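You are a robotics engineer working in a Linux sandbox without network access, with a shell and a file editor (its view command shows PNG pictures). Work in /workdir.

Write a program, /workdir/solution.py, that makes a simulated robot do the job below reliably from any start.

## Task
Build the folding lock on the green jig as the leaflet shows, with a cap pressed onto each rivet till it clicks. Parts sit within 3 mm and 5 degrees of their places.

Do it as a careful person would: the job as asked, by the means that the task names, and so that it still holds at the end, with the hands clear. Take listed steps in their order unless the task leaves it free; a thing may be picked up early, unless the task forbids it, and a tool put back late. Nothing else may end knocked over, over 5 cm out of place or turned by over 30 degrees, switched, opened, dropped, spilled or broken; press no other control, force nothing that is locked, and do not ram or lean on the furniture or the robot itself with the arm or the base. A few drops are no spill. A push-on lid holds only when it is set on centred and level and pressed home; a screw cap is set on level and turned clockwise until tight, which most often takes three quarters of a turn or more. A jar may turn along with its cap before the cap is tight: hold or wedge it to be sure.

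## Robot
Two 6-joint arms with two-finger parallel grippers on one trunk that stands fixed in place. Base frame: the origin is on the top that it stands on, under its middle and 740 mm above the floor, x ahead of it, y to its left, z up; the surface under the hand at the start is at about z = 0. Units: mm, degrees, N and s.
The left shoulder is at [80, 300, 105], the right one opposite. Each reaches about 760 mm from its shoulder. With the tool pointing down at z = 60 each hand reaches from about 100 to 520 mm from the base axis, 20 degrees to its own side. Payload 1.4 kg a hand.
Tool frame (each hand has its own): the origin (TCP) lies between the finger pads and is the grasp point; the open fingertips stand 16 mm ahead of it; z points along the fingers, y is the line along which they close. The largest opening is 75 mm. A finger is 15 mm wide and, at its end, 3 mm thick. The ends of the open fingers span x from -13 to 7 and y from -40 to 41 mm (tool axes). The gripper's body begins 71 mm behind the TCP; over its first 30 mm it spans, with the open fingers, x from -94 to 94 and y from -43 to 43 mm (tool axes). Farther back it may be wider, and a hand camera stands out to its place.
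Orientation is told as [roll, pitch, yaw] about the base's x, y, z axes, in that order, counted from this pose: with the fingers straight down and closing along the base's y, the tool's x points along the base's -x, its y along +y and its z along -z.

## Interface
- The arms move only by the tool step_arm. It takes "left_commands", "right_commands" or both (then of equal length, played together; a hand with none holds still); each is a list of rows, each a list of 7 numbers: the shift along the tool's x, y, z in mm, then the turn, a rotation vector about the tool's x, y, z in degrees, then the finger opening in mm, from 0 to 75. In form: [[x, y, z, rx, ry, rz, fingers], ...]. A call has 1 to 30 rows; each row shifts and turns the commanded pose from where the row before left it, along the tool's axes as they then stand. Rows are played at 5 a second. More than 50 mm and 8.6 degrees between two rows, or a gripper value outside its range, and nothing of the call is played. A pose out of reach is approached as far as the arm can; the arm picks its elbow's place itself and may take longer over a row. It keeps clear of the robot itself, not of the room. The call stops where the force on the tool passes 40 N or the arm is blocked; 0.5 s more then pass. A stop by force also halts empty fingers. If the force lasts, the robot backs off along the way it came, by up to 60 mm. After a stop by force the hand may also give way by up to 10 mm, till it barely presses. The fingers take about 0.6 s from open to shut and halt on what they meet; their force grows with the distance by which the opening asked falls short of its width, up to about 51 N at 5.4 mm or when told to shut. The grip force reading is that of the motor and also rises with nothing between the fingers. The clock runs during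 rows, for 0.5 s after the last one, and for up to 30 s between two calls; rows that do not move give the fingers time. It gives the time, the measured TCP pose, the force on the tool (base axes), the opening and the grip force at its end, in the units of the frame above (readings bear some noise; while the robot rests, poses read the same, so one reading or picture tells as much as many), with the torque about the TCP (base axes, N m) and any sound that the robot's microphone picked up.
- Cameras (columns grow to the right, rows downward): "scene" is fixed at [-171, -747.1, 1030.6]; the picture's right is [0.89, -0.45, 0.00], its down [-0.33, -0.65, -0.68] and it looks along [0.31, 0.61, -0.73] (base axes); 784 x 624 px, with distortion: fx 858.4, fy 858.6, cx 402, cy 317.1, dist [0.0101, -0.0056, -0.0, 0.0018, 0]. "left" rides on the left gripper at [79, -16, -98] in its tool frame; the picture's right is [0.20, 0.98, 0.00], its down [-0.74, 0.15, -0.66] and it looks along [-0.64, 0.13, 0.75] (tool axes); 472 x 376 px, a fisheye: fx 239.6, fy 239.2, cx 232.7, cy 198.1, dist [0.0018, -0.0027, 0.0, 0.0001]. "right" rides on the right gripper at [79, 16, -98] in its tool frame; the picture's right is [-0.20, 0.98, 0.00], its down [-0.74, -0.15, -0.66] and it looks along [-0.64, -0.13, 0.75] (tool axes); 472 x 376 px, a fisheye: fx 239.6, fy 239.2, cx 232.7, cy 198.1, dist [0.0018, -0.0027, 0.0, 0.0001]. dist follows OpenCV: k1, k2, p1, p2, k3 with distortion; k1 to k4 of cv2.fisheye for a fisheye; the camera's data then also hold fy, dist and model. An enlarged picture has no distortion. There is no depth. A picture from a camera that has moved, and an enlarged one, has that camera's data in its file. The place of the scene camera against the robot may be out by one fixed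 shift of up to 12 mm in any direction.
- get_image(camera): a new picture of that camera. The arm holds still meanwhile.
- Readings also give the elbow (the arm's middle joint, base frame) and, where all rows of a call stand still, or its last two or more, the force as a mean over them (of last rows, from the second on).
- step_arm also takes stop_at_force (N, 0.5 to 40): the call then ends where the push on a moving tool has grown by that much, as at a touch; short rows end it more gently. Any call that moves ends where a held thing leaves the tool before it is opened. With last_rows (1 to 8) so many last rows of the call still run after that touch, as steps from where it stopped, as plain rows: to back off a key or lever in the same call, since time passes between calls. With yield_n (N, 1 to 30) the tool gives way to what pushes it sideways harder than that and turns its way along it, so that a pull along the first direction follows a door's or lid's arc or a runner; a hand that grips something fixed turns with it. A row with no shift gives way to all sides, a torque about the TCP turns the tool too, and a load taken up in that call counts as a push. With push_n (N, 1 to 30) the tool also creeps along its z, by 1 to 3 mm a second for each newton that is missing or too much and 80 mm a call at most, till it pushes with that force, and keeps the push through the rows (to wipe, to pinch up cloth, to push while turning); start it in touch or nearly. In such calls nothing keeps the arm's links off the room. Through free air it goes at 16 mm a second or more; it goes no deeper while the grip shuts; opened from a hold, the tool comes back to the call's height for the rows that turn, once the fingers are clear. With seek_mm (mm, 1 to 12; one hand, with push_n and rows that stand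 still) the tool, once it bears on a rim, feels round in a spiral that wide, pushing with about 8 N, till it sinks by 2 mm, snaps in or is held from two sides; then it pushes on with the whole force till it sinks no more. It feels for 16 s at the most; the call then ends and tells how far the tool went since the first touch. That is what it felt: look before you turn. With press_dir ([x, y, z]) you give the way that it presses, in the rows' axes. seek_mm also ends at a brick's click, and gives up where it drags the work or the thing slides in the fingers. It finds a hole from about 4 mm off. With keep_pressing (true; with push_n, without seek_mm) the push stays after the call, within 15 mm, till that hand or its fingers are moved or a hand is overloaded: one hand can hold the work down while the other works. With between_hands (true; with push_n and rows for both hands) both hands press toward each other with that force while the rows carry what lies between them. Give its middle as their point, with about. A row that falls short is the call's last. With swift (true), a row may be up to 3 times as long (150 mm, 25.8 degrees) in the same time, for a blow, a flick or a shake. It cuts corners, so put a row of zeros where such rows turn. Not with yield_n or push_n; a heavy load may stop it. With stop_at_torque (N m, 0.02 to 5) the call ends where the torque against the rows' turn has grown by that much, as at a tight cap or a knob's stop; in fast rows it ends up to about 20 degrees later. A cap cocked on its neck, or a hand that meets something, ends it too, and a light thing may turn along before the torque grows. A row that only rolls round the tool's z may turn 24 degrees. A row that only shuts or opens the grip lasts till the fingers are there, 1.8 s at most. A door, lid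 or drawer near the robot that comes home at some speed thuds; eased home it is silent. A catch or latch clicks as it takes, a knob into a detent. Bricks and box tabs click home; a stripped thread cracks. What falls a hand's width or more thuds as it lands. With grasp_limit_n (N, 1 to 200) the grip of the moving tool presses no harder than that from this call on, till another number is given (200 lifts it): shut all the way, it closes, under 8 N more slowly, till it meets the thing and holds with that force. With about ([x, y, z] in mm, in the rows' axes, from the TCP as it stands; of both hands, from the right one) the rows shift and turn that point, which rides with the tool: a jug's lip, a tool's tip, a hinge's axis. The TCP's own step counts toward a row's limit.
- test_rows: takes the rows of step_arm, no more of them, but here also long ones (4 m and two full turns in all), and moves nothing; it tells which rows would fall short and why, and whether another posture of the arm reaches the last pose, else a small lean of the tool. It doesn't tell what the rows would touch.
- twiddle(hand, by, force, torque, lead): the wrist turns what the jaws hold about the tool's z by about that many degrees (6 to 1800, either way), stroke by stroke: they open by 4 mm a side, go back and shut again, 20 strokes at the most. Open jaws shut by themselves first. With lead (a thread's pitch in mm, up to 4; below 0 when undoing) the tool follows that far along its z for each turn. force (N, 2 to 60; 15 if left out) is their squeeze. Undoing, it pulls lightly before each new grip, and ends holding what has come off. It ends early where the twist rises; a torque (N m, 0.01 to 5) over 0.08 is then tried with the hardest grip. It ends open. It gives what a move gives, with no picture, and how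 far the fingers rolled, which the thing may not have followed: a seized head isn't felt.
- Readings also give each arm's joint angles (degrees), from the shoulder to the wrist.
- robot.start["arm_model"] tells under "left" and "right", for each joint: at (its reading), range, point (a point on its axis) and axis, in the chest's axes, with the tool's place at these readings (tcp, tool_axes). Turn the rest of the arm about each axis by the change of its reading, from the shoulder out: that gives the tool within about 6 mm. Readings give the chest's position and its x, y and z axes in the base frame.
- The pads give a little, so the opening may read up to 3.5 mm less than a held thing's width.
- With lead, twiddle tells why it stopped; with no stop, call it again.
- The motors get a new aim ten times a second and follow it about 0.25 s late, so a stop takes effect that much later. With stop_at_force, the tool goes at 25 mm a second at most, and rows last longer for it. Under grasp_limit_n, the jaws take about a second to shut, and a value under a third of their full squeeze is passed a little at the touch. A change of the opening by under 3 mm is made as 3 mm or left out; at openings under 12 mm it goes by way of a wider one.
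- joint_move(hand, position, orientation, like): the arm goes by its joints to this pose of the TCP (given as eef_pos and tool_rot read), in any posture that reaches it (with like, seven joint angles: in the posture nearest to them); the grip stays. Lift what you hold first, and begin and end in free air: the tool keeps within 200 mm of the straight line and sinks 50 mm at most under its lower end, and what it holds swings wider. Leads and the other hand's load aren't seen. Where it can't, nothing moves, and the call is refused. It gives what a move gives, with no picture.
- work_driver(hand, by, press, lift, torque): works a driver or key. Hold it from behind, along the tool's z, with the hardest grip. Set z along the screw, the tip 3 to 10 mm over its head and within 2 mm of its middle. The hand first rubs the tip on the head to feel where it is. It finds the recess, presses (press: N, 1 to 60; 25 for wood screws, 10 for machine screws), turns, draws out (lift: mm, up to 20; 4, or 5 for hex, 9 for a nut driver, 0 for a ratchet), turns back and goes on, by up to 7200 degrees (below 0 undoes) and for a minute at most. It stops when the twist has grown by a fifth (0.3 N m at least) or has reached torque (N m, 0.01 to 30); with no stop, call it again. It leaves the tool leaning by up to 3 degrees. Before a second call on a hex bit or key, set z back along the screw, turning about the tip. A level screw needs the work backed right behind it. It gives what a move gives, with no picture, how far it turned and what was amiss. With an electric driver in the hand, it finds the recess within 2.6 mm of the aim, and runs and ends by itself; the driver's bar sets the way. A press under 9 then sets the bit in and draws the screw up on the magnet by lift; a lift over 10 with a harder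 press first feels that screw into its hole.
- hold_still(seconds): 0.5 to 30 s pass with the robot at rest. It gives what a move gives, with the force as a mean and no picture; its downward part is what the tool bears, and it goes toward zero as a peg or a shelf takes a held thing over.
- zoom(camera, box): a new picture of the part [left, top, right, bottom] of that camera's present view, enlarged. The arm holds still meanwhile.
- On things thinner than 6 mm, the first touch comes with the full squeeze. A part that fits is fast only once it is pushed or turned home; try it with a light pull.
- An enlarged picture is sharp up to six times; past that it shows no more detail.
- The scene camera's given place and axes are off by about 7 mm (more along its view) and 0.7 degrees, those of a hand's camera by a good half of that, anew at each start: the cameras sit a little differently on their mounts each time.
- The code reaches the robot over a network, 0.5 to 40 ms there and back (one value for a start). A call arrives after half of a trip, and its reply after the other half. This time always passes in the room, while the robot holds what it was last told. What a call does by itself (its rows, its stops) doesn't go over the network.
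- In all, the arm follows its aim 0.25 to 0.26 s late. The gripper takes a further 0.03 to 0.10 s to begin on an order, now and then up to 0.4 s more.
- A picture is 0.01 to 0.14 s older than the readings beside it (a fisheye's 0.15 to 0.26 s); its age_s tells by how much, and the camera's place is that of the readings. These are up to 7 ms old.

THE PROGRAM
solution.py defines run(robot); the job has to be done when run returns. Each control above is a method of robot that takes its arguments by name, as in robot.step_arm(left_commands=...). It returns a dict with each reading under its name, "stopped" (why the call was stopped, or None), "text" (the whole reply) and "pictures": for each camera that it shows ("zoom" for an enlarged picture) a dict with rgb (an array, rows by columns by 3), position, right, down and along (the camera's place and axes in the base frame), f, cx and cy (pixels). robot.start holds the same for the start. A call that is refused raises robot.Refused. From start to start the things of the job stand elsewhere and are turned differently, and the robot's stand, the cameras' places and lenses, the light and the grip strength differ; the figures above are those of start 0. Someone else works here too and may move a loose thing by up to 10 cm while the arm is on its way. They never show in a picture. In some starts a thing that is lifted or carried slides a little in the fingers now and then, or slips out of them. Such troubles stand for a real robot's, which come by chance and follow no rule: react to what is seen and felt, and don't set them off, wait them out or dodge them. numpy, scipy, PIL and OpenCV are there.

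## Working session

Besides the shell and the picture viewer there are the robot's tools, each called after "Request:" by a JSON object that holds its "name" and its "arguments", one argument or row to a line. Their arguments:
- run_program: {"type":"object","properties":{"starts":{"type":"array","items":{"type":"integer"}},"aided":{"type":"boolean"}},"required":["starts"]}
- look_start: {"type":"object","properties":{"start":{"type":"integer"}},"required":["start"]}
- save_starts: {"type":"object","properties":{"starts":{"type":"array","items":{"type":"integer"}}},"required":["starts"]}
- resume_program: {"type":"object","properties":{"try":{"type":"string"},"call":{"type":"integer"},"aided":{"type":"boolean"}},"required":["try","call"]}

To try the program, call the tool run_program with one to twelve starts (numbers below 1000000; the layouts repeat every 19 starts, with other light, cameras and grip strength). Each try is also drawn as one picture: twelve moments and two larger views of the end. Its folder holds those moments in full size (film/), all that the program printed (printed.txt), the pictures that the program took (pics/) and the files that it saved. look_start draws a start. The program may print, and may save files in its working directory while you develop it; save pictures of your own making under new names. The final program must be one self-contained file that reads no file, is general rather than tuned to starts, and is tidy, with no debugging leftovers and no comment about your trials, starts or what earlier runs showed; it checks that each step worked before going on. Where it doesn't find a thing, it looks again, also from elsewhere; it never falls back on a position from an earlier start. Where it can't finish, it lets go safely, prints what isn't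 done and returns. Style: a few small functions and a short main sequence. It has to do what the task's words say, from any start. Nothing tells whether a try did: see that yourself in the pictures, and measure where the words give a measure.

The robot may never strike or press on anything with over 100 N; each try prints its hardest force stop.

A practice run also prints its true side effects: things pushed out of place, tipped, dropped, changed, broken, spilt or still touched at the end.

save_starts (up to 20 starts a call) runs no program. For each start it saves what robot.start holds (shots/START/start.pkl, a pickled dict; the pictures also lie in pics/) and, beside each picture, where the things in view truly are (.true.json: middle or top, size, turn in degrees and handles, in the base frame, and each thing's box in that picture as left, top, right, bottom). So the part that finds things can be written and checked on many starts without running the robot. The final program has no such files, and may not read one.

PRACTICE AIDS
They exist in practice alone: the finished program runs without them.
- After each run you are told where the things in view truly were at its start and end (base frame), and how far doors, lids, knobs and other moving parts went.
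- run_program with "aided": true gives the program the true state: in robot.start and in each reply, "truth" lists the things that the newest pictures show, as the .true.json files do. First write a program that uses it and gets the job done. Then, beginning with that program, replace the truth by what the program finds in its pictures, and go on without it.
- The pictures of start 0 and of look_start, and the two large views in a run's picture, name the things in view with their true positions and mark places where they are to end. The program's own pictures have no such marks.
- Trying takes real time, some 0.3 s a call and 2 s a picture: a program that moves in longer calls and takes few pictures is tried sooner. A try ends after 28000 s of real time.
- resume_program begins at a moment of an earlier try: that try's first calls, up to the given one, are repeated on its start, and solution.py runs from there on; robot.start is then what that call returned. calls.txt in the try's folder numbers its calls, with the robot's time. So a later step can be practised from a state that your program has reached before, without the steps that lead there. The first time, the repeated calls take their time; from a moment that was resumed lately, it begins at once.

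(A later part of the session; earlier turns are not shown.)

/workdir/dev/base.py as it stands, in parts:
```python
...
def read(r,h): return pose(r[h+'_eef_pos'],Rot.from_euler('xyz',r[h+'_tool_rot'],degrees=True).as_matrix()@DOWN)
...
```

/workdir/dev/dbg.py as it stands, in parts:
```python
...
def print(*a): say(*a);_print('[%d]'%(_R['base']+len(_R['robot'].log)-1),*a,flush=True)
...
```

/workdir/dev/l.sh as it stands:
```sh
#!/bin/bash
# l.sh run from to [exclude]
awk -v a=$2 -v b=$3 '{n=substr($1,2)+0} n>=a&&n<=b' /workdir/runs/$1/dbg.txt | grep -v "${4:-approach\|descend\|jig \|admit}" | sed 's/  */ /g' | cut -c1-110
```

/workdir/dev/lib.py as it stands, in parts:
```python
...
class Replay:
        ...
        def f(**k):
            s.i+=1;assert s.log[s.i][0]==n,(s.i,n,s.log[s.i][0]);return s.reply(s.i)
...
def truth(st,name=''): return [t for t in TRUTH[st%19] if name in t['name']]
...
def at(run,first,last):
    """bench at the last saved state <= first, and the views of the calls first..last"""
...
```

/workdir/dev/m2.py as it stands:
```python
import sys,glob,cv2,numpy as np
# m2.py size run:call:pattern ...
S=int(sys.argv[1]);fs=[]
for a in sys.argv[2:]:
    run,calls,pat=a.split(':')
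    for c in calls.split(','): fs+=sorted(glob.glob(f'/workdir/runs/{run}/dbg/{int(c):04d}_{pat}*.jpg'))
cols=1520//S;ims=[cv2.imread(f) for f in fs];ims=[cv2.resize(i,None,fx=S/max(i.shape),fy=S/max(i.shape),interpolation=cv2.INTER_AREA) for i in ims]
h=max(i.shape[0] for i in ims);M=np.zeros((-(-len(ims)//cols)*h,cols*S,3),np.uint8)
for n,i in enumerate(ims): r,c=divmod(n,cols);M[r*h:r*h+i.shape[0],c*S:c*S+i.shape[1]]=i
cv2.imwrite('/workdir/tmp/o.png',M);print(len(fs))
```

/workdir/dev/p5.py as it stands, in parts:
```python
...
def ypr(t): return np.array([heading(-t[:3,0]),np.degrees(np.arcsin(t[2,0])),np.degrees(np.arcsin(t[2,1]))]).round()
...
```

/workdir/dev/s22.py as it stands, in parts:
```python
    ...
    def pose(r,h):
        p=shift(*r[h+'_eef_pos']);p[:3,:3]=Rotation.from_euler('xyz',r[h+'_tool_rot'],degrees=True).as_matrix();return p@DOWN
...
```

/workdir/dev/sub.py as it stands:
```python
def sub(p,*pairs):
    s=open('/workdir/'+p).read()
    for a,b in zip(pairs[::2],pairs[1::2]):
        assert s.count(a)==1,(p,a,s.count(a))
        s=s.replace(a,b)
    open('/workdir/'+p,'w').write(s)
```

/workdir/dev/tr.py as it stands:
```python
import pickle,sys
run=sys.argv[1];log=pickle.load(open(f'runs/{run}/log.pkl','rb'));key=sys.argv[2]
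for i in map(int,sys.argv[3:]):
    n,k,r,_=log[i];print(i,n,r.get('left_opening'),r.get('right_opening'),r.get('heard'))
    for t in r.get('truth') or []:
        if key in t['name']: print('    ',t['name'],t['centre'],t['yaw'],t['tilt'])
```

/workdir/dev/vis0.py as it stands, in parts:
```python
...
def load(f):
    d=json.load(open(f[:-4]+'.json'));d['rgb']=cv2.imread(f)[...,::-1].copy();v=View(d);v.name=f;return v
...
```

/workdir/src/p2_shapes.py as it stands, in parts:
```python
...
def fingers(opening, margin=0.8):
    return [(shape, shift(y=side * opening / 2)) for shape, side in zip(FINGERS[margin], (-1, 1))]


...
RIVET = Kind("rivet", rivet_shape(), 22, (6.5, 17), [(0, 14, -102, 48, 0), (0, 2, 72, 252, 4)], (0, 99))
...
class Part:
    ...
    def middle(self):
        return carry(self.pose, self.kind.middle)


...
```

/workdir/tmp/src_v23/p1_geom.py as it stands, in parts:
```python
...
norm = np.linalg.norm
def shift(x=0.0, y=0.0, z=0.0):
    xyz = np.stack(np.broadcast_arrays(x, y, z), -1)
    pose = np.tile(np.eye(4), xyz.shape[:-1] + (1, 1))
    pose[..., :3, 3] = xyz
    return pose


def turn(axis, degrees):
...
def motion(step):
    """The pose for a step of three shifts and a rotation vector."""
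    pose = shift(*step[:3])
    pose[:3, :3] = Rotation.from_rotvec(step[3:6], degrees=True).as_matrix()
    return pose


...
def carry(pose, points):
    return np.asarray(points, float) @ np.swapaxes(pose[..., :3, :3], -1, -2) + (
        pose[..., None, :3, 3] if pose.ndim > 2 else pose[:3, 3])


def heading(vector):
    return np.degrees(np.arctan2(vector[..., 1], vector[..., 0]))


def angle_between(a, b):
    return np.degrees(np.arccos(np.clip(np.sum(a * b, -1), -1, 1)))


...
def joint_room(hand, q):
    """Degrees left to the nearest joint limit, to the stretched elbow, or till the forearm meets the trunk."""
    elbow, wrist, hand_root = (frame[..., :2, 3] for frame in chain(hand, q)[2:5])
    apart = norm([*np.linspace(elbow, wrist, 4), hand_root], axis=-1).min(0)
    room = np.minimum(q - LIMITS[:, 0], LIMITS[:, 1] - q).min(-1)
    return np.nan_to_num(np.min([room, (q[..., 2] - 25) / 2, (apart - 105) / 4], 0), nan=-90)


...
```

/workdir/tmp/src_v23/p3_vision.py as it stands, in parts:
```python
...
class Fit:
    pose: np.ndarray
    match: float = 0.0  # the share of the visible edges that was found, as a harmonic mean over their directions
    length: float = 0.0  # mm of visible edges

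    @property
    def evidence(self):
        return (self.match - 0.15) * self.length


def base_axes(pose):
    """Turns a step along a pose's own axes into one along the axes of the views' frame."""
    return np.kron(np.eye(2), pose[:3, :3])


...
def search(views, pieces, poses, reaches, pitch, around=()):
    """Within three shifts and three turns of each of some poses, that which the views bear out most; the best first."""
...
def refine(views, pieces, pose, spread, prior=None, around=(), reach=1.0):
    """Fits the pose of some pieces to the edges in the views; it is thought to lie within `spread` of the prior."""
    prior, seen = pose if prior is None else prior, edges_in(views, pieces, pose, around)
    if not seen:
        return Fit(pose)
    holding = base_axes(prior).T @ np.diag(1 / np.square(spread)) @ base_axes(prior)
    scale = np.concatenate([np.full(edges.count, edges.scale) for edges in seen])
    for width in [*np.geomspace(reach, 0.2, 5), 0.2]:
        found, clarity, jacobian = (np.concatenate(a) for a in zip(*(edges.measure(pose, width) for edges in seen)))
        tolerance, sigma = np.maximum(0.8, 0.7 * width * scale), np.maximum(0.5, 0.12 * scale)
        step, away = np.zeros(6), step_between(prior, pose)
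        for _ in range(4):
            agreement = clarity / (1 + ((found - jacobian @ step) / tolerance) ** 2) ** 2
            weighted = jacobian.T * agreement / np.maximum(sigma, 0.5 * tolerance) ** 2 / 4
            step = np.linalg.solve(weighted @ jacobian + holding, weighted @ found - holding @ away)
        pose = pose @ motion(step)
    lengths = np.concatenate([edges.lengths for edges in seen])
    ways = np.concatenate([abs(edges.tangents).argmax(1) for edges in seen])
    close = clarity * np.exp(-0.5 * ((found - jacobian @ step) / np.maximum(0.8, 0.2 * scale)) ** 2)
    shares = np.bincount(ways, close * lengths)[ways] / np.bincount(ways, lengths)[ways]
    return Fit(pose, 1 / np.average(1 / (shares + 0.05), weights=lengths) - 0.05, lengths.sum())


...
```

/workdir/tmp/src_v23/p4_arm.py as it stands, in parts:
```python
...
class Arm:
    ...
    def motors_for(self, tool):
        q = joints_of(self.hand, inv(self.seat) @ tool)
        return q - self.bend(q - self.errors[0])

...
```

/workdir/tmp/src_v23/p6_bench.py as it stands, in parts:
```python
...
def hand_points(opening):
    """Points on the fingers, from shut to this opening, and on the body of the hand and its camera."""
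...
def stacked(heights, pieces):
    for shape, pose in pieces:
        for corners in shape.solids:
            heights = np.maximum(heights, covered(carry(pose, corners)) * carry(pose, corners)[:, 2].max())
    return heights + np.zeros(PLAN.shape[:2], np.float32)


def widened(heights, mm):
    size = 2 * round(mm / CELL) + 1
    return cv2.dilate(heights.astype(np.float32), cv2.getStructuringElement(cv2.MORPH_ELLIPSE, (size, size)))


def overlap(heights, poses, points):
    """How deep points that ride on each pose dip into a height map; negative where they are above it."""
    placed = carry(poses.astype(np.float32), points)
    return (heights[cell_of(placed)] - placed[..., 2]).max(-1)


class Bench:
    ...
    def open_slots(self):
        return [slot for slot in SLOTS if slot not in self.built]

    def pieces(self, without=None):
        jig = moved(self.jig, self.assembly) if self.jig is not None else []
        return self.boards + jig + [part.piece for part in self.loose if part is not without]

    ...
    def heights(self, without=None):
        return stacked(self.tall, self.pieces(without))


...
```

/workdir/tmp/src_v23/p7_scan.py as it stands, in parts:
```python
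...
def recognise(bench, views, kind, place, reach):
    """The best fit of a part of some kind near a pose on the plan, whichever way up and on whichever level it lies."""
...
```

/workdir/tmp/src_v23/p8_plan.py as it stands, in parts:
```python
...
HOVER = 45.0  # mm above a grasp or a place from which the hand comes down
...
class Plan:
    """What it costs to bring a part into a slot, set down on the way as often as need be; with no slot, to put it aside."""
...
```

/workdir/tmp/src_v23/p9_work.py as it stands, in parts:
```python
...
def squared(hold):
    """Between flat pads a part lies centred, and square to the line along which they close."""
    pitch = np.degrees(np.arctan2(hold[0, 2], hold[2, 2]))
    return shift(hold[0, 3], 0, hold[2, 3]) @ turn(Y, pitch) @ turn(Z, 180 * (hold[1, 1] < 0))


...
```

View /workdir/tmp/o.png

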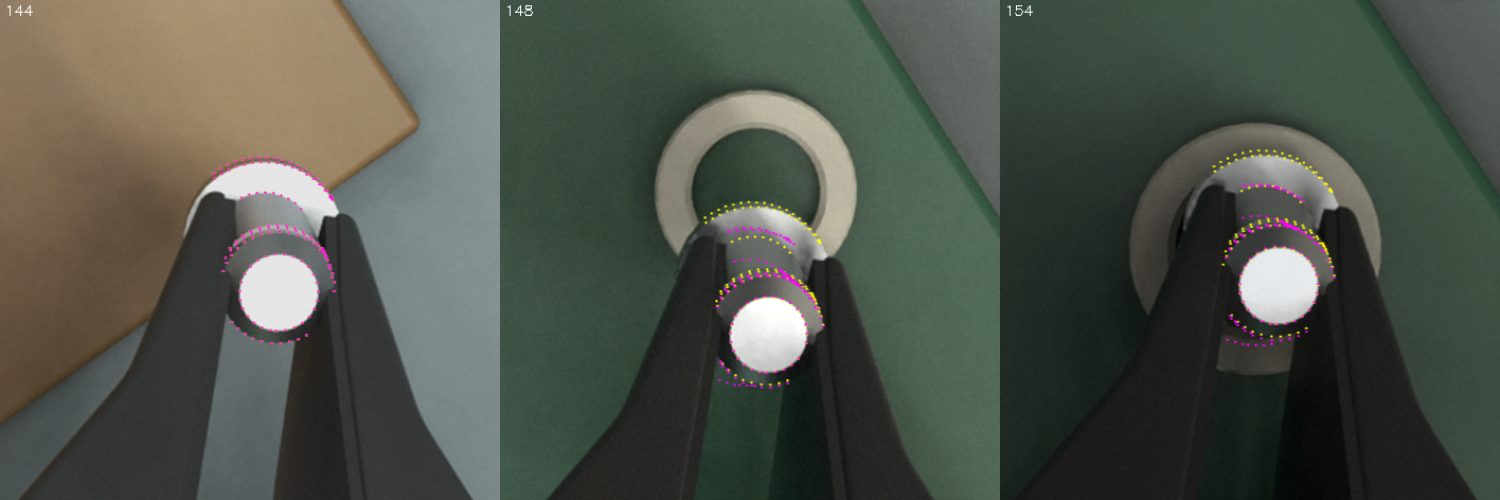

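```bash
cd /workdir && python3 - <<'E'
exec(open('dev/sub.py').read())
sub('src/p3_vision.py',
'''    length: float = 0.0  # mm of visible edges
''','''    length: float = 0.0  # mm of visible edges
    found: float = 0.0  # mm of them that were found
''',
'- 0.05, lengths.sum())','- 0.05, lengths.sum(), close @ lengths)')
E
cat > dev/c3.py <<'E'
exec(open('dev/lib.py').read())
import re
from multiprocessing import Pool
S=[1.5,.4,1.5,.3,2,.5]
def one(run):
    L=open(f'runs/{run}/dbg.txt').read().splitlines();out=[];first=False
    for l in L:
        if 'pick' in l: first=True
        m=re.match(r'\[(\d+)\]\s+hold (\S+) w\S+ \[(.*)\]',l)
        if not m: continue
        c=int(m[1]);d=np.array(m[3].split(),float)
        if norm(d[[0,2]])>2.4 or abs(d[4])>3: out.append((run,c,float(m[2]),d,first))
        first=False
    return out
R=sum(map(one,[os.path.basename(d) for d in sorted(glob.glob('runs/02[13]_*'))]),[])
for run,c,m,d,first in R: 
    print(run[-2:],c,m,d[[0,2,4]],'first' if first else '')
E
python3 dev/c3.py
```

```text
58 306 0.58 [ 0.23  3.05 -0.91] first
58 514 0.75 [-0.32  2.58 -2.06] 
58 740 0.96 [-3.48  4.61 -2.15] first
60 889 0.47 [-0.41  3.5  -2.45] first
60 910 0.69 [-1.17  0.23 -3.04] 
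61 532 0.77 [ 0.43  2.62 -3.22] 
62 720 0.42 [ 2.67  1.09 -1.36] 
62 970 0.75 [-0.49  2.56 -1.94] 
63 1242 0.74 [-0.29  3.63 -1.96] 
64 416 0.61 [-1.31 -6.78 -0.87] first
65 709 0.72 [ 0.38  2.78 -3.07] 
65 801 0.72 [-0.34  2.38 -1.84] 
65 1032 0.75 [-1.42  2.01  0.33] first
66 1115 0.85 [-2.85  3.55 -0.56] first
67 214 0.43 [-2.42 -1.94 -8.8 ] first
67 223 0.55 [3.54 1.1  8.54] 
67 582 0.79 [-0.3   2.48 -1.85] 
67 625 0.79 [-0.03  2.86  2.5 ] 
68 297 0.76 [ 0.51 -2.37  1.58] first
68 349 0.66 [-0.76  2.3   0.03] 
68 355 0.76 [-0.04  3.05 -2.96] 
68 360 0.71 [ 0.28  3.07 -3.44] 
69 148 0.51 [-2.74 -0.96 -6.55] 
69 555 0.74 [-0.99  3.13 -2.55] 
69 655 0.74 [-0.48  2.45 -1.8 ] 
69 792 0.73 [-1.46  2.21 -0.31] first
70 571 0.73 [-1.76  1.77 -0.63] first
70 746 0.8 [-2.    1.45  0.81] first
71 305 0.39 [-1.07  1.51 -3.28] first
71 311 0.48 [ 2.13 -0.82  3.43] 
71 408 0.39 [ 1.18 -2.99 -1.12] first
71 867 0.66 [ 0.21 -3.48 -0.17] first
71 1101 0.42 [-1.19 -0.5  -3.23] 
71 1110 0.56 [ -3.81  -5.28 -12.41] 
72 631 0.6 [-2.81  3.6  -0.65] first
73 386 0.76 [ 0.06  2.83 -3.01] 
73 852 0.71 [-0.25  3.95 -2.34] first
```

```bash
cd /workdir && cat > dev/c4.py <<'E'
exec(open('dev/lib.py').read())
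import re
from multiprocessing import Pool
S=[1.5,.4,1.5,.3,2,.5];RE=[7,0,7,0,18,0]
def both(views,pieces,pose):
    fit = refine(views, pieces, refine(views, pieces, pose, S, None).pose, S, pose, (), 0.5)
    moving = np.flatnonzero(RE);starts = np.zeros((27, 6));starts[:, moving] = np.indices([3] * 3).reshape(3, -1).T - 1
    poses = [pose @ motion(2 / 3 * step * RE @ base_axes(pose)) for step in starts];fits=[]
    for prior in search(views, pieces, poses, np.divide(RE,3), 1.0)[:6]:
        p = refine(views, pieces, prior, S, prior, (), 1.3).pose;fits.append(refine(views, pieces, p, S, prior, (), 0.5))
    return [fit]+fits
def one(run):
    L=open(f'runs/{run}/dbg.txt').read().splitlines();out=[];rng=np.random.default_rng(0)
    for n,l in enumerate(L):
        m=re.match(r'\[(\d+)\] (BUILD|down) \w+',l)
        if not m: continue
        c=int(m[1]);nx=[int(x[1:x.index(']')]) for x in L[n+1:n+8] if ' hold ' in x][:2 if m[2]=='BUILD' else 1]
        if not nx or (m[2]=='BUILD' and 'rivet' not in l): continue
        if (run,c) in(('023_start67',214),): continue
        b,vs=at(run,c,nx[-1]);arm=b.holder
        if arm.load.kind is not RIVET: continue
        h=squared(arm.load.pose)
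        for v in [v for v in vs if v.i in nx]:
            v=copy(v);v.pose,v.solids=arm.camera,fingers(v.opening)
            for slid in(0,1):
                p=h
                if slid:
                    a=rng.uniform(0,6.28);r=rng.uniform(1.5,5);p=shift(r*np.cos(a),0,r*np.sin(a)+12)@turn(Y,rng.normal(0,5))@shift(z=-12)@h
                F=both([v],RIVET.pieces,p)
                out.append((run,v.i,slid,[(f.match,f.length,f.found,norm((carry(f.pose,[0,0,0])-carry(h,[0,0,0]))@h[:3,:2]),norm(f.pose[:3,3]-h[:3,3]),angle_between(f.pose[:3,2],h[:3,2])) for f in F]))
    return out
with Pool(2) as P: R=sum(P.map(one,[os.path.basename(d) for d in sorted(glob.glob('runs/02[13]_*'))],1),[])
pickle.dump(R,open('tmp/c4.pkl','wb'));print(len(R))
E
export OMP_NUM_THREADS=1 OPENBLAS_NUM_THREADS=1; time python3 dev/c4.py
```

```text
576
real	1m42.905s
user	3m13.578s
sys	0m1.624s
```

```bash
cd /workdir && cat > dev/c5.py <<'E'
import pickle,numpy as np
R=pickle.load(open('tmp/c4.pkl','rb'))
def ev(name,pick,rule):
    o=[]
    for slid in(0,1):
        bad=[];far=0
        for run,i,s,F in R:
            if s!=slid: continue
            f=F[0];g=max(F[1:],key=pick);c=g if rule(f,g) else f
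            if c[3]>1.0: bad.append(f'{run[-2:]}@{i}')
        o.append(bad)
    print(name,len(o[0]),o[0][:8],len(o[1]),'of',len(R)//2)
E=lambda f:(f[0]-.15)*f[1];Fo=lambda f:f[2]
ev('never',E,lambda f,g:False)
ev('now',E,lambda f,g:f[0]<=.6 and g[0]>f[0]+.1)
for k in(1.05,1.1,1.15,1.2,1.3):
  ev(f'found {k}',Fo,lambda f,g:f[0]<=.6 and g[2]>k*f[2])
  ev(f'found-.15L {k}',lambda f:f[2]-.15*f[1],lambda f,g:f[0]<=.6 and g[2]-.15*g[1]>k*(f[2]-.15*f[1]))
  ev(f'E {k}',E,lambda f,g:f[0]<=.6 and E(g)>k*E(f))
  ev(f'both {k}',E,lambda f,g:f[0]<=.6 and g[0]>f[0]+.03 and g[2]>k*f[2])
E
python3 dev/c5.py
```

```text
never 5 ['60@910', '60@914', '71@289', '71@311', '71@1101'] 187 of 288
now 10 ['60@910', '60@914', '62@352', '69@148', '69@154', '71@289', '71@311', '71@1101'] 75 of 288
found 1.05 23 ['59@268', '60@910', '60@933', '63@507', '63@664', '63@827', '63@863', '65@316'] 65 of 288
found-.15L 1.05 18 ['59@268', '60@894', '60@894', '60@910', '60@933', '63@827', '65@316', '66@384'] 57 of 288
E 1.05 44 ['58@165', '58@169', '59@223', '59@268', '60@348', '60@354', '60@894', '60@894'] 72 of 288
both 1.05 9 ['60@910', '67@172', '70@302', '71@289', '71@308', '71@311', '71@1101', '71@1110'] 70 of 288
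found 1.1 15 ['59@268', '60@910', '63@827', '63@863', '65@316', '66@559', '67@172', '69@251'] 65 of 288
found-.15L 1.1 14 ['60@894', '60@894', '60@910', '65@316', '66@384', '66@559', '67@172', '69@251'] 57 of 288
E 1.1 32 ['58@165', '59@223', '60@348', '60@894', '60@894', '60@910', '62@346', '62@352'] 72 of 288
both 1.1 8 ['60@910', '67@172', '71@289', '71@308', '71@311', '71@1101', '71@1110', '71@1116'] 71 of 288
found 1.15 11 ['60@910', '65@316', '66@559', '67@172', '69@251', '71@289', '71@308', '71@311'] 68 of 288
found-.15L 1.15 9 ['60@910', '67@172', '69@251', '71@289', '71@308', '71@311', '71@1101', '71@1110'] 57 of 288
E 1.15 27 ['59@223', '60@348', '60@894', '60@894', '60@910', '62@346', '62@352', '63@463'] 71 of 288
both 1.15 8 ['60@910', '67@172', '71@289', '71@308', '71@311', '71@1101', '71@1110', '71@1116'] 73 of 288
found 1.2 10 ['60@910', '60@914', '65@316', '67@172', '69@251', '71@289', '71@308', '71@311'] 70 of 288
found-.15L 1.2 9 ['60@910', '67@172', '69@251', '71@289', '71@308', '71@311', '71@1101', '71@1110'] 58 of 288
E 1.2 21 ['59@223', '60@910', '60@914', '62@352', '63@799', '65@310', '65@316', '66@421'] 71 of 288
both 1.2 8 ['60@910', '60@914', '67@172', '71@289', '71@308', '71@311', '71@1101', '71@1116'] 75 of 288
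found 1.3 9 ['60@910', '60@914', '67@172', '69@251', '71@289', '71@308', '71@311', '71@1101'] 71 of 288
found-.15L 1.3 9 ['60@910', '67@172', '69@251', '71@289', '71@308', '71@311', '71@1101', '71@1110'] 59 of 288
E 1.3 16 ['60@910', '60@914', '62@352', '63@799', '65@316', '66@421', '67@172', '70@302'] 73 of 288
both 1.3 8 ['60@910', '60@914', '67@172', '71@289', '71@308', '71@311', '71@1101', '71@1116'] 76 of 288
```

```bash
cd /workdir && cat >> dev/c5.py <<'E'
print('oracle',sum(min(f[3] for f in F)>1 for r,i,s,F in R if s))
def dist(pick,rule):
    e=np.array([(g if rule(F[0],g:=max(F[1:],key=pick)) else F[0])[3] for r,i,s,F in R if s]);return np.histogram(e,[0,.5,1,1.5,2,3,20])[0]
A=lambda f:f[2]-.15*f[1]
print(dist(E,lambda f,g:f[0]<=.6 and g[0]>f[0]+.1),dist(A,lambda f,g:f[0]<=.6 and A(g)>1.2*A(f)),dist(A,lambda f,g:A(g)>1.2*A(f)))
for c in(.2,.25,.3):
  A=lambda f:f[2]-c*f[1]
  for d in(2,3,4,5): ev(f'{c} {d}',A,lambda f,g:f[0]<=.6 and A(g)>A(f)+d)
E
python3 dev/c5.py | tail -14 | cut -c1-200
```

```text
oracle 15
[166  47  21   9  21  24] [190  40  16   5  13  24] [190  40  16   5  13  24]
0.2 2 15 ['59@268', '60@910', '60@933', '63@827', '65@316', '66@342', '66@384', '67@172'] 58 of 288
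0.2 3 12 ['59@268', '60@910', '60@933', '63@827', '67@172', '69@251', '71@289', '71@308'] 58 of 288
0.2 4 12 ['59@268', '60@910', '60@933', '63@827', '67@172', '69@251', '71@289', '71@308'] 58 of 288
0.2 5 9 ['60@910', '67@172', '69@251', '71@289', '71@308', '71@311', '71@1101', '71@1110'] 58 of 288
0.25 2 16 ['59@268', '60@894', '60@894', '60@910', '60@933', '63@827', '66@342', '66@384'] 58 of 288
0.25 3 12 ['59@268', '60@910', '60@933', '63@827', '67@172', '69@251', '71@289', '71@308'] 58 of 288
0.25 4 10 ['60@910', '60@933', '67@172', '69@251', '71@289', '71@308', '71@311', '71@1101'] 58 of 288
0.25 5 9 ['60@910', '67@172', '69@251', '71@289', '71@308', '71@311', '71@1101', '71@1110'] 58 of 288
0.3 2 16 ['59@268', '60@894', '60@894', '60@910', '60@933', '63@827', '66@342', '66@384'] 57 of 288
0.3 3 10 ['60@910', '60@933', '67@172', '69@251', '71@289', '71@308', '71@311', '71@1101'] 57 of 288
0.3 4 9 ['60@910', '67@172', '69@251', '71@289', '71@308', '71@311', '71@1101', '71@1110'] 57 of 288
0.3 5 9 ['60@910', '67@172', '69@251', '71@289', '71@308', '71@311', '71@1101', '71@1110'] 57 of 288
```

```bash
cd /workdir && cat > dev/mv.py <<'E'
import pickle,sys,numpy as np,glob,os
# jumps of loose things between truth reports while no hand is near
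for run in sorted(sum([glob.glob(f'runs/{a}*') for a in sys.argv[1:]],[])):
    log=pickle.load(open(run+'/log.pkl','rb'));last=None;out=[]
    for i,(n,k,r,_) in enumerate(log):
        T=r.get('truth')
        if not T or n not in('get_image','zoom','start'): continue
        if last is None: last={}
        for t in T:
            key=t.get('id',t['name']);last.setdefault(t['name'],[])
        if i==0: print(run,T[3]);break
E
python3 dev/mv.py 023_start74; dev/l.sh 023_start74 120 290 "approach\|descend\|jig \|push\|hold" | head -50; python3 dev/tr.py 023_start74 steel 0 135 | head -20; ls runs/023_start74
```

```text
runs/023_start74 {'name': 'steel rivet', 'centre': [147.0, -353.0, 7.0], 'size': [16.0, 16.0, 25.0], 'yaw': 97.0, 'tilt': 99, 'foot_top_z': [-6.0, 19.0]}
[140] admit cap [ 235.82 -171.51 14.92] tilt 0 0.94
[140] admit cap [ 331.82 -149.74 5.68] tilt 1 0.91
[140] admit cap [ 359.98 -201.27 14.48] tilt 1 0.88
[140] admit cap [ 340.86 -339.01 14.92] tilt 1 0.86
[140] admit cap [ 345.87 -233.7 14.82] tilt 1 0.84
[140] admit cap [ 426.97 -342.23 14.88] tilt 1 0.70
[140] admit rivet [ 221.63 -217.88 22.22] tilt 0 0.61
[140] admit rivet [ 267.22 -214.34 21.97] tilt 0 0.59
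[140] admit rivet [ 274.1 -298.8 21.89] tilt 0 0.55
[140] admit rivet [ 224.08 -292.56 21.83] tilt 0 0.49
[140] admit rivet [ 425.95 -172.57 21.88] tilt 0 0.47
[140] admit rivet [ 154.15 -353.5 15.42] tilt 99 0.37
[140] scan missing [0, 0, 0, 0] real 344
[140] pick right rivet [ 267.22 -214.34 21.97] tilt 0 ypr [134. 6. -0.]
[143] examine 0.52 [-0.7 -0.44 -0.21 0.37 0.4 0.75]
[151] down right [180. 20. 0.] tilt 0 ypr [-30. 7. -0.]
[159] pick left rivet [180. 20. 12.43] tilt 0 ypr [30. 6. 0.]
[162] examine 0.45 [-0.74 -0.71 0.26 0.39 -0.29 1.1 ]
[171] BUILD left rivet 1 ypr [76. 7. -0.] t=325 real 402
[185] seat rivet 1 OK 0.39 142 [-0.12 -0.22 -0.05 -0.48 0.47 0.02]
[185] pick right rivet [ 274.1 -298.8 21.89] tilt 0 ypr [-107. 12. 0.]
[188] examine 0.52 [ 0.56 -1.12 -0. 0. 0.18 0.21]
[193] BUILD right rivet 2 ypr [-44. 12. -0.] t=354 real 439
[209] seat rivet 2 OK 0.65 129 [ 0.24 0.24 -0.09 0.77 -0.42 -0.02]
[209] pick right rivet [ 221.63 -217.88 22.22] tilt 0 ypr [-93. 12. 0.]
[211] examine 0.50 [-0.05 -0.78 -0.21 -0.16 -0.03 0.99]
[220] BUILD right rivet 3 ypr [166. 13. -0.] t=386 real 482
[237] seat rivet 3 OK 0.54 131 [ 0.17 -0.39 0.18 -0.11 -0.06 -0.01]
[237] pick right rivet [ 425.95 -172.57 21.88] tilt 0 ypr [120. 6. -0.]
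[239] examine 0.52 [-0.98 1.52 -0.54 0.24 0.39 -1.73]
[245] BUILD right rivet 4 ypr [-44. 7. -0.] t=420 real 529
[261] seat rivet 4 OK 0.59 142 [ 0.02 0.12 0.21 0.43 -0.21 0.02]
[261] pick right rivet [ 224.08 -292.56 21.83] tilt 0 ypr [-78. 6. -0.]
[263] examine 0.53 [-0.45 -1.11 -0.01 -0.12 0.01 -0.13]
[270] BUILD right rivet 5 ypr [151. 6. -0.] t=452 real 577
[285] seat rivet 5 OK 0.53 141 [-0.03 -0.09 0.16 -0.28 0.15 0. ]
[285] pick right rivet [ 154.15 -353.5 15.42] tilt 99 ypr [13. 12. 30.]
[287] examine 0.55 [ 8.34 -0.24 5.64 -1.29 -1.08 -0.16]
[287] Trouble: there is no rivet within reach
0 start 74.9 74.9 None
     steel rivet [265.0, -215.0, 22.0] -136.0 0
     steel rivet [221.0, -293.0, 22.0] 44.0 0
     steel rivet [147.0, -353.0, 7.0] 97.0 99
     steel rivet [424.0, -173.0, 22.0] -116.0 0
     steel rivet [219.0, -218.0, 22.0] -4.0 0
     steel rivet [271.0, -300.0, 22.0] 93.0 0
135 zoom None None None
     steel rivet [265.0, -215.0, 22.0] -136.0 0
     steel rivet [221.0, -293.0, 22.0] 44.0 0
     steel rivet [147.0, -353.0, 7.0] 97.0 99
     steel rivet [424.0, -173.0, 22.0] -116.0 0
     steel rivet [219.0, -218.0, 22.0] -4.0 0
     steel rivet [271.0, -300.0, 22.0] 93.0 0
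calls.txt
dbg
dbg.txt
film
film.png
log.pkl
pics
printed.txt
solution.py
states.pkl
```

```bash
cd /workdir && python3 - <<'E'
exec(open('dev/lib.py').read())
for l in range(19):
    T=truth(l);print(l,[(t['name'][-5:],t['centre'],t['tilt']) for t in T if ('steel' in t['name'] or 'cap' in t['name']) and (t['tilt']>5 or t['centre'][2]<(20 if 'steel' in t['name'] else 13))])
print({t['name'] for l in range(19) for t in truth(l)})
E
ls shots | head -50 | tr '\n' ' '; python3 dev/m2.py 500 023_start74:287:exam
```

```text
0 [('rivet', [274.0, -98.0, 14.0], 22)]
1 [('rivet', [301.0, -375.0, 7.0], 99), ('t cap', [194.0, -383.0, 9.0], 87)]
2 [('rivet', [326.0, -325.0, 7.0], 99), ('rivet', [253.0, -324.0, 7.0], 99), ('rivet', [496.0, -122.0, 7.0], 99)]
3 [('rivet', [189.0, -187.0, 7.0], 99), ('rivet', [459.0, -408.0, 13.0], 0), ('rivet', [302.0, -425.0, 7.0], 99), ('rivet', [262.0, -410.0, 13.0], 0)]
4 [('rivet', [184.0, -409.0, 13.0], 0), ('rivet', [273.0, -410.0, 13.0], 0), ('rivet', [484.0, -231.0, 13.0], 0)]
5 [('rivet', [226.0, -134.0, 7.0], 99), ('t cap', [283.0, -379.0, 6.0], 180)]
6 [('rivet', [263.0, -281.0, 7.0], 99), ('rivet', [418.0, -41.0, 7.0], 99), ('rivet', [308.0, -43.0, 7.0], 99)]
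7 [('rivet', [536.0, -355.0, 7.0], 99), ('t cap', [492.0, -250.0, 6.0], 0), ('t cap', [326.0, -268.0, 6.0], 0)]
8 [('rivet', [237.0, -378.0, 7.0], 99), ('t cap', [477.0, -130.0, 6.0], 180)]
9 [('rivet', [435.0, -142.0, 7.0], 99), ('rivet', [275.0, -371.0, 7.0], 99), ('rivet', [552.0, -179.0, 7.0], 99)]
10 [('rivet', [402.0, -150.0, 13.0], 0)]
11 []
12 []
13 [('rivet', [340.0, -377.0, 7.0], 99)]
14 [('rivet', [194.0, -422.0, 7.0], 99), ('rivet', [157.0, -220.0, 7.0], 99)]
15 [('t cap', [248.0, -104.0, 6.0], 0)]
16 [('rivet', [388.0, -477.0, 7.0], 99), ('t cap', [428.0, -485.0, 6.0], 180)]
17 [('t cap', [330.0, -151.0, 6.0], 0), ('rivet', [147.0, -353.0, 7.0], 99)]
18 [('rivet', [270.0, -379.0, 7.0], 99), ('rivet', [361.0, -376.0, 7.0], 99)]
{'orange lock head', 'orange rivet cap', 'green link jig', 'black link', 'steel rivet'}
0 1 10 11 12 13 14 15 16 17 18 19 2 20 21 22 23 24 25 26 27 28 29 3 30 31 32 33 34 35 36 37 4 5 6 7 8 9 1
```

View /workdir/runs/023_start74/pics/000_scene.png

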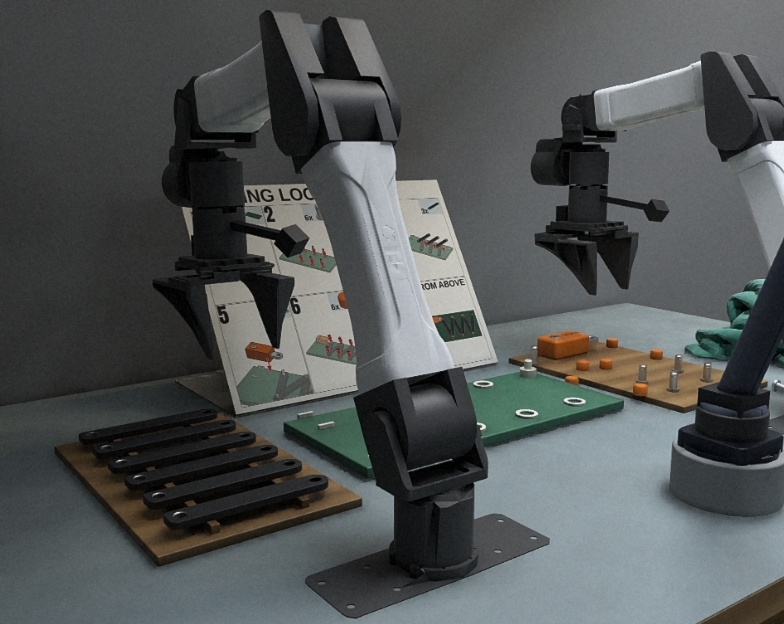

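```bash
cd /workdir && cat > dev/p8.py <<'E'
__name__='x';exec(open('dev/p5.py').read())
def why(run,call,xy,kind=RIVET):
    b,vs=at(run,call,call+3);part=min([p for p in b.loose if p.kind is kind],key=lambda p:norm(p.middle[:2]-xy))
    v=[v for v in vs if v.zoomed]
    if v:
        f=recognise(b,v[:1],kind,shift(*part.middle[:2]),12);part.pose=f.pose
    print(run,part.middle,'axis',heading(part.pose[:3,2]),'boards',[(p[:2,3],heading(p[:3,0])) for _,p in b.boards])
    plan=Plan(b,kind,b.open_slots[0]);H=b.heights(part);pts=hand_points(kind.opening)
    for arm,held in zip(b.arms,plan.held):
        rows=[]
        for gi,g in enumerate(kind.grasps):
            for si,s in enumerate(kind.spins):
                t=part.pose@s@g
                if t[2,2]>-.5: continue
                q=arm.motors_for(t);room=min(joint_room(arm.hand,arm.motors_for(shift(z=z)@t)) for z in(0,HOVER))
                if room<-3: continue
                ov=[overlap(widened(m,2),t[None],pts)[0]+1.3 for m in(b.tall,stacked(0,b.pieces(part)))]
                rows.append((max(0,3.5-room)+max(0,ov[1]-3.5)+(ov[0]>3.5)*2+max(0,angle_between(t[:3,2],np.array([0,0,-1]))-46)/3+5*np.isinf(held[gi]),gi,ypr(t),room,ov,held[gi],q))
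        for r in sorted(rows,key=lambda r:r[0])[:9]: print(arm.hand,'%.1f g%d'%r[:2],r[2],'room %.1f'%r[3],np.array(r[4]),'held %.1f'%r[5],r[6].round())
    return b,part,plan
if len(sys.argv)>1: why(sys.argv[1],int(sys.argv[2]),np.array(sys.argv[3:5],float))
E
export OMP_NUM_THREADS=1 OPENBLAS_NUM_THREADS=1; python3 dev/p8.py 023_start74 285 147 -353; dev/l.sh 023_start66 425 440;  dev/l.sh 023_start71 312 330
```

```text
023_start74 [ 154.15 -353.5    12.43] axis 0.0 boards [(array([319.91, 385.32]), np.float64(-179.32271344739883)), (array([ 322.96, -263.59]), np.float64(-178.02698728000996))]
right 2.0 g10 [ 15. -42.   0.] room 4.4 [372.79  -5.38] held 4.1 [-81. -44. 157.  73.  41.  93.]
right 2.0 g10 [-75. -42.   0.] room 3.8 [372.79  -5.38] held 4.1 [  21.  -43.  157.   73.  -41. -103.]
right 2.0 g10 [-60. -42.   0.] room 7.6 [388.52  -5.38] held 4.1 [ 20. -58. 160.  72. -41. -82.]
right 2.0 g10 [-45. -42.   0.] room 11.4 [388.52  -5.38] held 4.1 [ 10. -77. 162.  69. -33. -52.]
right 2.0 g11 [ 15. -36.   0.] room 6.9 [361.59  -5.64] held 3.6 [-69. -49. 157.  68.  35.  77.]
right 2.0 g11 [ 30. -36.   0.] room 5.8 [333.96  -5.64] held 3.6 [-68. -38. 154.  71.  35.  95.]
right 2.0 g11 [-90. -36.   0.] room 5.3 [333.96  -5.64] held 3.6 [   8.  -37.  154.   71.  -35. -105.]
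right 2.0 g11 [-75. -36.   0.] room 9.2 [361.59  -5.64] held 3.6 [  8. -48. 157.  69. -35. -87.]
right 2.0 g11 [-60. -36.   0.] room 14.0 [375.4   -5.64] held 3.6 [  4. -61. 159.  66. -32. -64.]
left 6.8 g9 [-75. -48.   0.] room -0.6 [384.15   1.62] held 4.7 [-83.  60.  46.  24.   5.   5.]
left 11.1 g9 [-90. -48.   0.] room 2.2 [349.23  10.62] held 4.7 [-81.  60.  46.  24.  -8.  -7.]
left 21.6 g8 [-75. -54.   0.] room -2.4 [395.55  14.56] held 5.3 [-84.  54.  62.   8.   6.   5.]
left 24.7 g8 [-105.  -54.    0.] room 6.1 [131.11  23.56] held 5.3 [-77.  58.  54.  15. -23. -17.]
left 26.3 g8 [-90. -54.   0.] room 2.0 [338.51  23.56] held 5.3 [-80.  54.  61.   8.  -9.  -6.]
left 39.7 g7 [-120.  -60.    0.] room 8.1 [83.86 36.56] held 6.0 [-74.  62.  49.  16. -40. -28.]
left 39.7 g7 [-105.  -60.    0.] room 6.7 [135.43  36.56] held 6.0 [-77.  54.  65.   1. -26. -15.]
left 41.6 g7 [-90. -60.   0.] room 1.6 [345.8   36.56] held 6.0 [-80.  51.  72.  -5. -10.  -5.]
[426] hold 0.37 w8.4 [ 0.2 0.03 -0.34 -0.03 0.02 -0.01]
[428] push 3: gap 0.1 [-0.31 -0.31] [0.4, -0.5, 4.4] w8.4
[433] seat rivet 4 OK 0.47 140 [ 0.17 -0.01 0.06 -0.01 -0.56 0.01]
[433] pick right rivet [ 438.62 -136.65 15.68] tilt 99 ypr [93. -9. -0.]
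[436] examine 0.56 [ 8.28 -2.57 4.19 0.15 -0.23 -0.02]
[436] Trouble: there is no rivet within reach
[317] hold 0.52 w8.5 [ 0.29 0.07 -0.45 0.01 -0.12 0.01]
[319] push 3: gap -0.1 [-0.02 0.27] [1.1, 0.7, 3.5] w8.5
[324] seat rivet 5 OK 0.59 142 [-0.02 0.13 0.27 0.14 -0.3 0.01]
[324] Trouble: there is no rivet within reach
```

View /workdir/tmp/o.png

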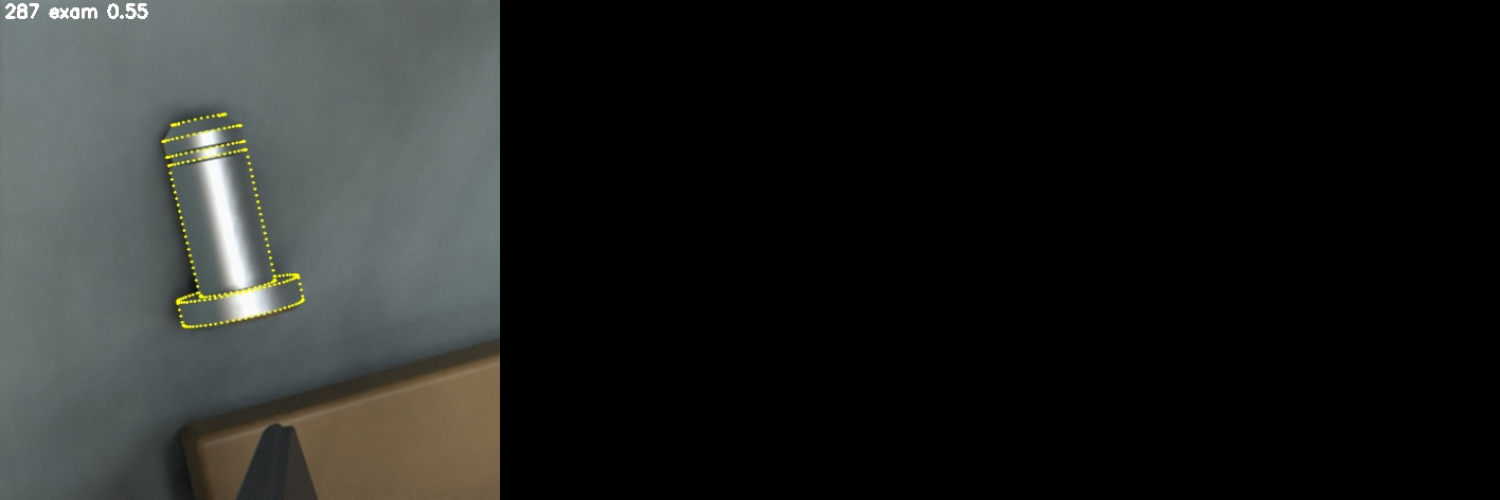

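```bash
cd /workdir && sed -i 's/f=recognise(b,v\[:1\]/f=recognise(b,v[-1:]/; s/v=\[v for v in vs if v.zoomed\]/v=[v for v in vs if v.zoomed and v.i>call]/' dev/p8.py; export OMP_NUM_THREADS=1 OPENBLAS_NUM_THREADS=1; python3 dev/p8.py 023_start74 285 147 -353;  python3 dev/p8.py 023_start66 433 438 -136 | head -8; dev/l.sh 023_start71 324 480 | grep -v hold | head -12; grep admit runs/023_start71/dbg.txt | grep rivet
```

```text
023_start74 [ 149.91 -353.58    6.52] axis -178.00896924795924 boards [(array([319.91, 385.32]), np.float64(-179.32271344739883)), (array([ 322.96, -263.59]), np.float64(-178.02698728000996))]
right 2.0 g1 [-176.    2.  -15.] room 4.4 [347.27   2.57] held 14.2 [ -69.  -29.  152.   71.    6. -112.]
right 2.0 g2 [-178.    8.  -15.] room 5.1 [365.55   3.06] held 14.2 [ -78.  -31.  154.   70.   10. -103.]
right 2.0 g3 [-180.   14.  -15.] room 5.4 [370.82   3.49] held 14.3 [-87. -30. 156.  70.  14. -94.]
right 2.0 g26 [ -3. -26.  15.] room 15.8 [350.6    3.03] held 13.2 [-58. -32. 152.  61.  30.  54.]
right 2.0 g26 [  2. -26.  -0.] room 17.4 [360.45  -0.24] held 13.2 [-42. -54. 158.  58.  17.  36.]
right 2.0 g26 [  7. -26. -15.] room 13.8 [373.66   3.04] held 13.2 [ -8. -66. 161.  58. -10.   9.]
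right 2.0 g27 [ -1. -20.  15.] room 16.5 [338.52   2.59] held 13.3 [-51. -29. 150.  60.  25.  48.]
right 2.0 g27 [  2. -20.  -0.] room 19.6 [347.98  -0.7 ] held 13.3 [-35. -47. 155.  56.  11.  30.]
right 2.0 g27 [  5. -20. -15.] room 16.1 [361.59   2.6 ] held 13.3 [ -6. -56. 159.  56. -12.   6.]
left 5.1 g55 [165.  -9.  44.] room 4.6 [362.66   6.6 ] held 12.5 [ -79.   56.   59.   23.  -26. -104.]
left 5.9 g54 [161. -13.  44.] room 6.6 [341.41   6.99] held 12.7 [ -77.   59.   53.   28.  -33. -107.]
left 6.6 g56 [169.  -5.  44.] room 1.6 [375.38   6.17] held 12.4 [ -81.   54.   63.   19.  -18. -102.]
left 7.0 g28 [  6. -12. -44.] room 3.2 [388.59   7.74] held 12.5 [-79.  54.  64.  13.   4.  78.]
left 7.1 g29 [  2.  -8. -44.] room 6.1 [380.23   8.64] held 12.3 [-77.  56.  60.  16.  -3.  76.]
left 7.2 g53 [156. -17.  44.] room 4.4 [311.57   7.56] held 13.1 [ -75.   63.   45.   36.  -40. -110.]
left 8.1 g30 [ -2.  -4. -44.] room 7.8 [372.36   9.59] held 12.2 [-76.  59.  55.  20. -10.  75.]
left 9.1 g31 [ -6.   0. -44.] room 6.7 [365.06  10.57] held 12.1 [-74.  63.  47.  26. -17.  73.]
left 10.0 g27 [ 11. -17. -44.] room 0.3 [397.35   7.29] held 12.8 [-81.  53.  67.  11.  12.  79.]
023_start66 [ 441.1  -133.65    6.89] axis 92.55321410796644 boards [(array([370.15, 392.33]), np.float64(-178.69676295804413)), (array([ 384.04, -248.71]), np.float64(-178.81276606687678))]
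right 8.3 g0 [93. -3. -0.] room 12.6 [-0.97 11.85] held 11.0 [26. 38. 78. 66.  5. 65.]
right 9.6 g31 [-87.   3.   0.] room 16.5 [-2.84 13.08] held 10.9 [  13.   31.   89.   62.    5. -102.]
right 9.7 g30 [-87.  -3.   0.] room 13.7 [-2.85 13.15] held 11.0 [  16.   32.   87.   65.   -1. -104.]
right 9.7 g55 [ 93. -15.  -0.] room 18.6 [-1.56 13.16] held 11.3 [20. 32. 86. 60. 16. 71.]
right 9.7 g29 [-87.  -9.   0.] room 10.2 [-2.22 13.18] held 11.1 [  18.   34.   84.   68.   -7. -107.]
right 9.7 g56 [93. -9. -0.] room 15.9 [-2.14 13.18] held 11.2 [22. 34. 83. 63. 10. 69.]
right 10.4 g32 [-87.   9.   0.] room 18.9 [-2.35 13.92] held 10.9 [ 10.  31.  92.  59.  11. -99.]
[324] seat rivet 5 OK 0.59 142 [-0.02 0.13 0.27 0.14 -0.3 0.01]
[324] Trouble: there is no rivet within reach
[373] seat rivet 4 OK 0.61 133 [ 0.07 0.13 0.33 0.28 -0.03 0.01]
[375] seat rivet 5 OK 0.42 143 [-0.13 0.04 0.05 0.05 0.22 0.03]
[379] seat rivet 1 OK 0.50 143 [-0.05 0.02 -0.02 -0.06 -0.01 0. ]
[381] seat rivet 2 OK 0.62 200 [-0.02 0.18 0.03 0.35 0.11 0.04]
[383] seat rivet 3 OK 0.52 158 [-0.29 -0.6 0.32 0.08 0.04 0.02]
[383] inspect 5 faulty []
[397] scan missing [0, 0, 0, 0] real 929
[397] pick left rivet [ 161.91 -221.46 6.55] tilt 99 ypr [172. -20. 15.]
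[400] examine 0.42 [ 0.22 -0.18 -0.11 -0.04 -0.61 0.03]
[408] down left [216.14 449.37 8.56] tilt 99 ypr [120. -26. 0.]
[136]   admit rivet [ 330.21 -352.77   21.69] tilt 0 0.66
[136]   admit rivet [ 310.91 -224.92   21.3 ] tilt 0 0.59
[136]   admit rivet [ 279.53 -270.51   21.72] tilt 0 0.50
[136]   admit rivet [ 334.5  -402.54   21.69] tilt 0 0.45
[136]   admit rivet [ 198.92 -424.31    6.66] tilt 99 0.44
[136]   admit rivet [ 161.9  -222.33    6.66] tilt 99 0.39
[397]   admit rivet [ 161.91 -221.46    6.55] tilt 99 0.63
[1006]   admit rivet [372.12 -77.69  26.31] tilt 1 0.37
[1012]   admit rivet [243.05 206.89   6.63] tilt 99 0.22
```

```bash
cd /workdir && ls -la runs/022_start38 runs/020_start38 | head -30; diff <(cat tmp/src_v21/p*.py) runs/022_start38/solution.py | grep '^>' | tail -42 | cut -c1-220; head -c 1500 runs/022_start38/printed.txt
```

```text
runs/020_start38:
total 3756
drwxr-xr-x  5 agent agent    4096 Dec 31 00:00 .
drwxr-xr-x 79 agent agent    4096 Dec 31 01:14 ..
-rw-r--r--  1 agent agent   13690 Jan  1  1970 calls.txt
drwxr-xr-x  2 agent agent    4096 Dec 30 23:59 dbg
-rw-r--r--  1 agent agent    8755 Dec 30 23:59 dbg.txt
drwxr-xr-x  2 agent agent    4096 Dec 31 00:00 film
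-rw-r--r--  1 agent agent 1251969 Jan  1  1970 film.png
-rw-r--r--  1 agent agent  935453 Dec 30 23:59 log.pkl
drwxr-xr-x  2 agent agent    4096 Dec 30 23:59 pics
-rw-r--r--  1 agent agent     376 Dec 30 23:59 printed.txt
-rw-r--r--  1 agent agent   82789 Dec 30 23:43 solution.py
-rw-r--r--  1 agent agent 1513370 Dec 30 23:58 states.pkl

runs/022_start38:
total 2344
drwxr-xr-x  4 agent agent    4096 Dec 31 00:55 .
drwxr-xr-x 79 agent agent    4096 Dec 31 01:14 ..
-rw-r--r--  1 agent agent   18416 Jan  1  1970 calls.txt
drwxr-xr-x  2 agent agent    4096 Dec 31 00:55 film
-rw-r--r--  1 agent agent  894850 Jan  1  1970 film.png
drwxr-xr-x  2 agent agent    4096 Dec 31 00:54 pics
-rw-r--r--  1 agent agent    1382 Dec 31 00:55 printed.txt
-rw-r--r--  1 agent agent 1422209 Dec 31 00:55 probe.pkl
-rw-r--r--  1 agent agent   33066 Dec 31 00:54 solution.py
> import pickle
> def run(robot):
>     rng=np.random.default_rng(1);out=[]
>     for hand,side in (('right',-1),('left',1)):
>         arm=Arm(robot,hand);n=0
>         while n<450:
>             x,y,z,yaw,pitch,roll=rng.uniform([70,-180,10,-180,-52,-12],[280,480,110,180,52,12])
>             q=joints_of(hand,pointing(x,y*side,z,yaw,pitch,roll))
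>             if np.isnan(q).any() or np.minimum(q-LIMITS[:,0],LIMITS[:,1]-q).min()<0 or q[2]<28: continue
>             if rng.random()>0.15 and abs(q[0])<75 and q[2]<125: continue
>             arm.grip=float(rng.choice([8,28,75]));aims=np.linspace(arm.q,q,31)[1:]
>             try: r=robot.test_rows(**{hand+'_commands':arm.rows(arm.q,aims)});t=r['text']
>             except robot.Refused as e: t='REFUSED '+str(e)
>             out.append((hand,aims,arm.grip,t));n+=1
>     pickle.dump(out,open('probe.pkl','wb'))
>     for o in out[:12]: print(o[1][-1].round(),o[3][:400])
[-41. -83. 158.  69.  13.  20.] right hand would fall short: row 21, 22, 23, 24, 25, 26, 27, 28, 29, 30 (row 21: the arm would meet the robot's body; short by 4.0 mm and 1.0 degrees; no clear posture reaches the last pose from here)
[ 87.  25. 111.  56. -47.  79.] every row is in reach
[ 91.  17.  92.  63. -39. -81.] every row is in reach
[ 76.  50.  51.  75. -45. -88.] every row is in reach
[ 58.  15.  95.  66.   4. -55.] every row is in reach
[-16. -28. 133.  50.  -9.   6.] every row is in reach
[-51. -12. 140.  55.  16. -52.] every row is in reach
[ 75. -18. 142.  71.  -3.   6.] right hand would fall short: row 25, 26, 27, 28, 29, 30 (row 25: the arm would meet the robot's body; short by 5.0 mm and 1.0 degrees; no clear posture reaches the last pose from here)
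[-44. -29. 146.  57.  33.  61.] every row is in reach
[ 91. -14. 131.  27. -15. -16.] every row is in reach
[  26.  -50.  151.   74.   27. -101.] right hand would fall short: row 26, 27, 28, 29, 30 (row 26: the arm would meet the robot's body; short by 5.0 mm and 1.0 degrees; no clear posture reaches the last pose from here)
[ 20. -22. 141.  72.  -5. -63.] right hand would fall short: row 29, 30 (row 29: the arm would meet the robot's body; short by 7.0 mm and 1.0 degrees; no clear posture reaches the last pose from here; it does with the tool turned by [-11.0, 10.0, 0.0] degrees about the base axes)
```

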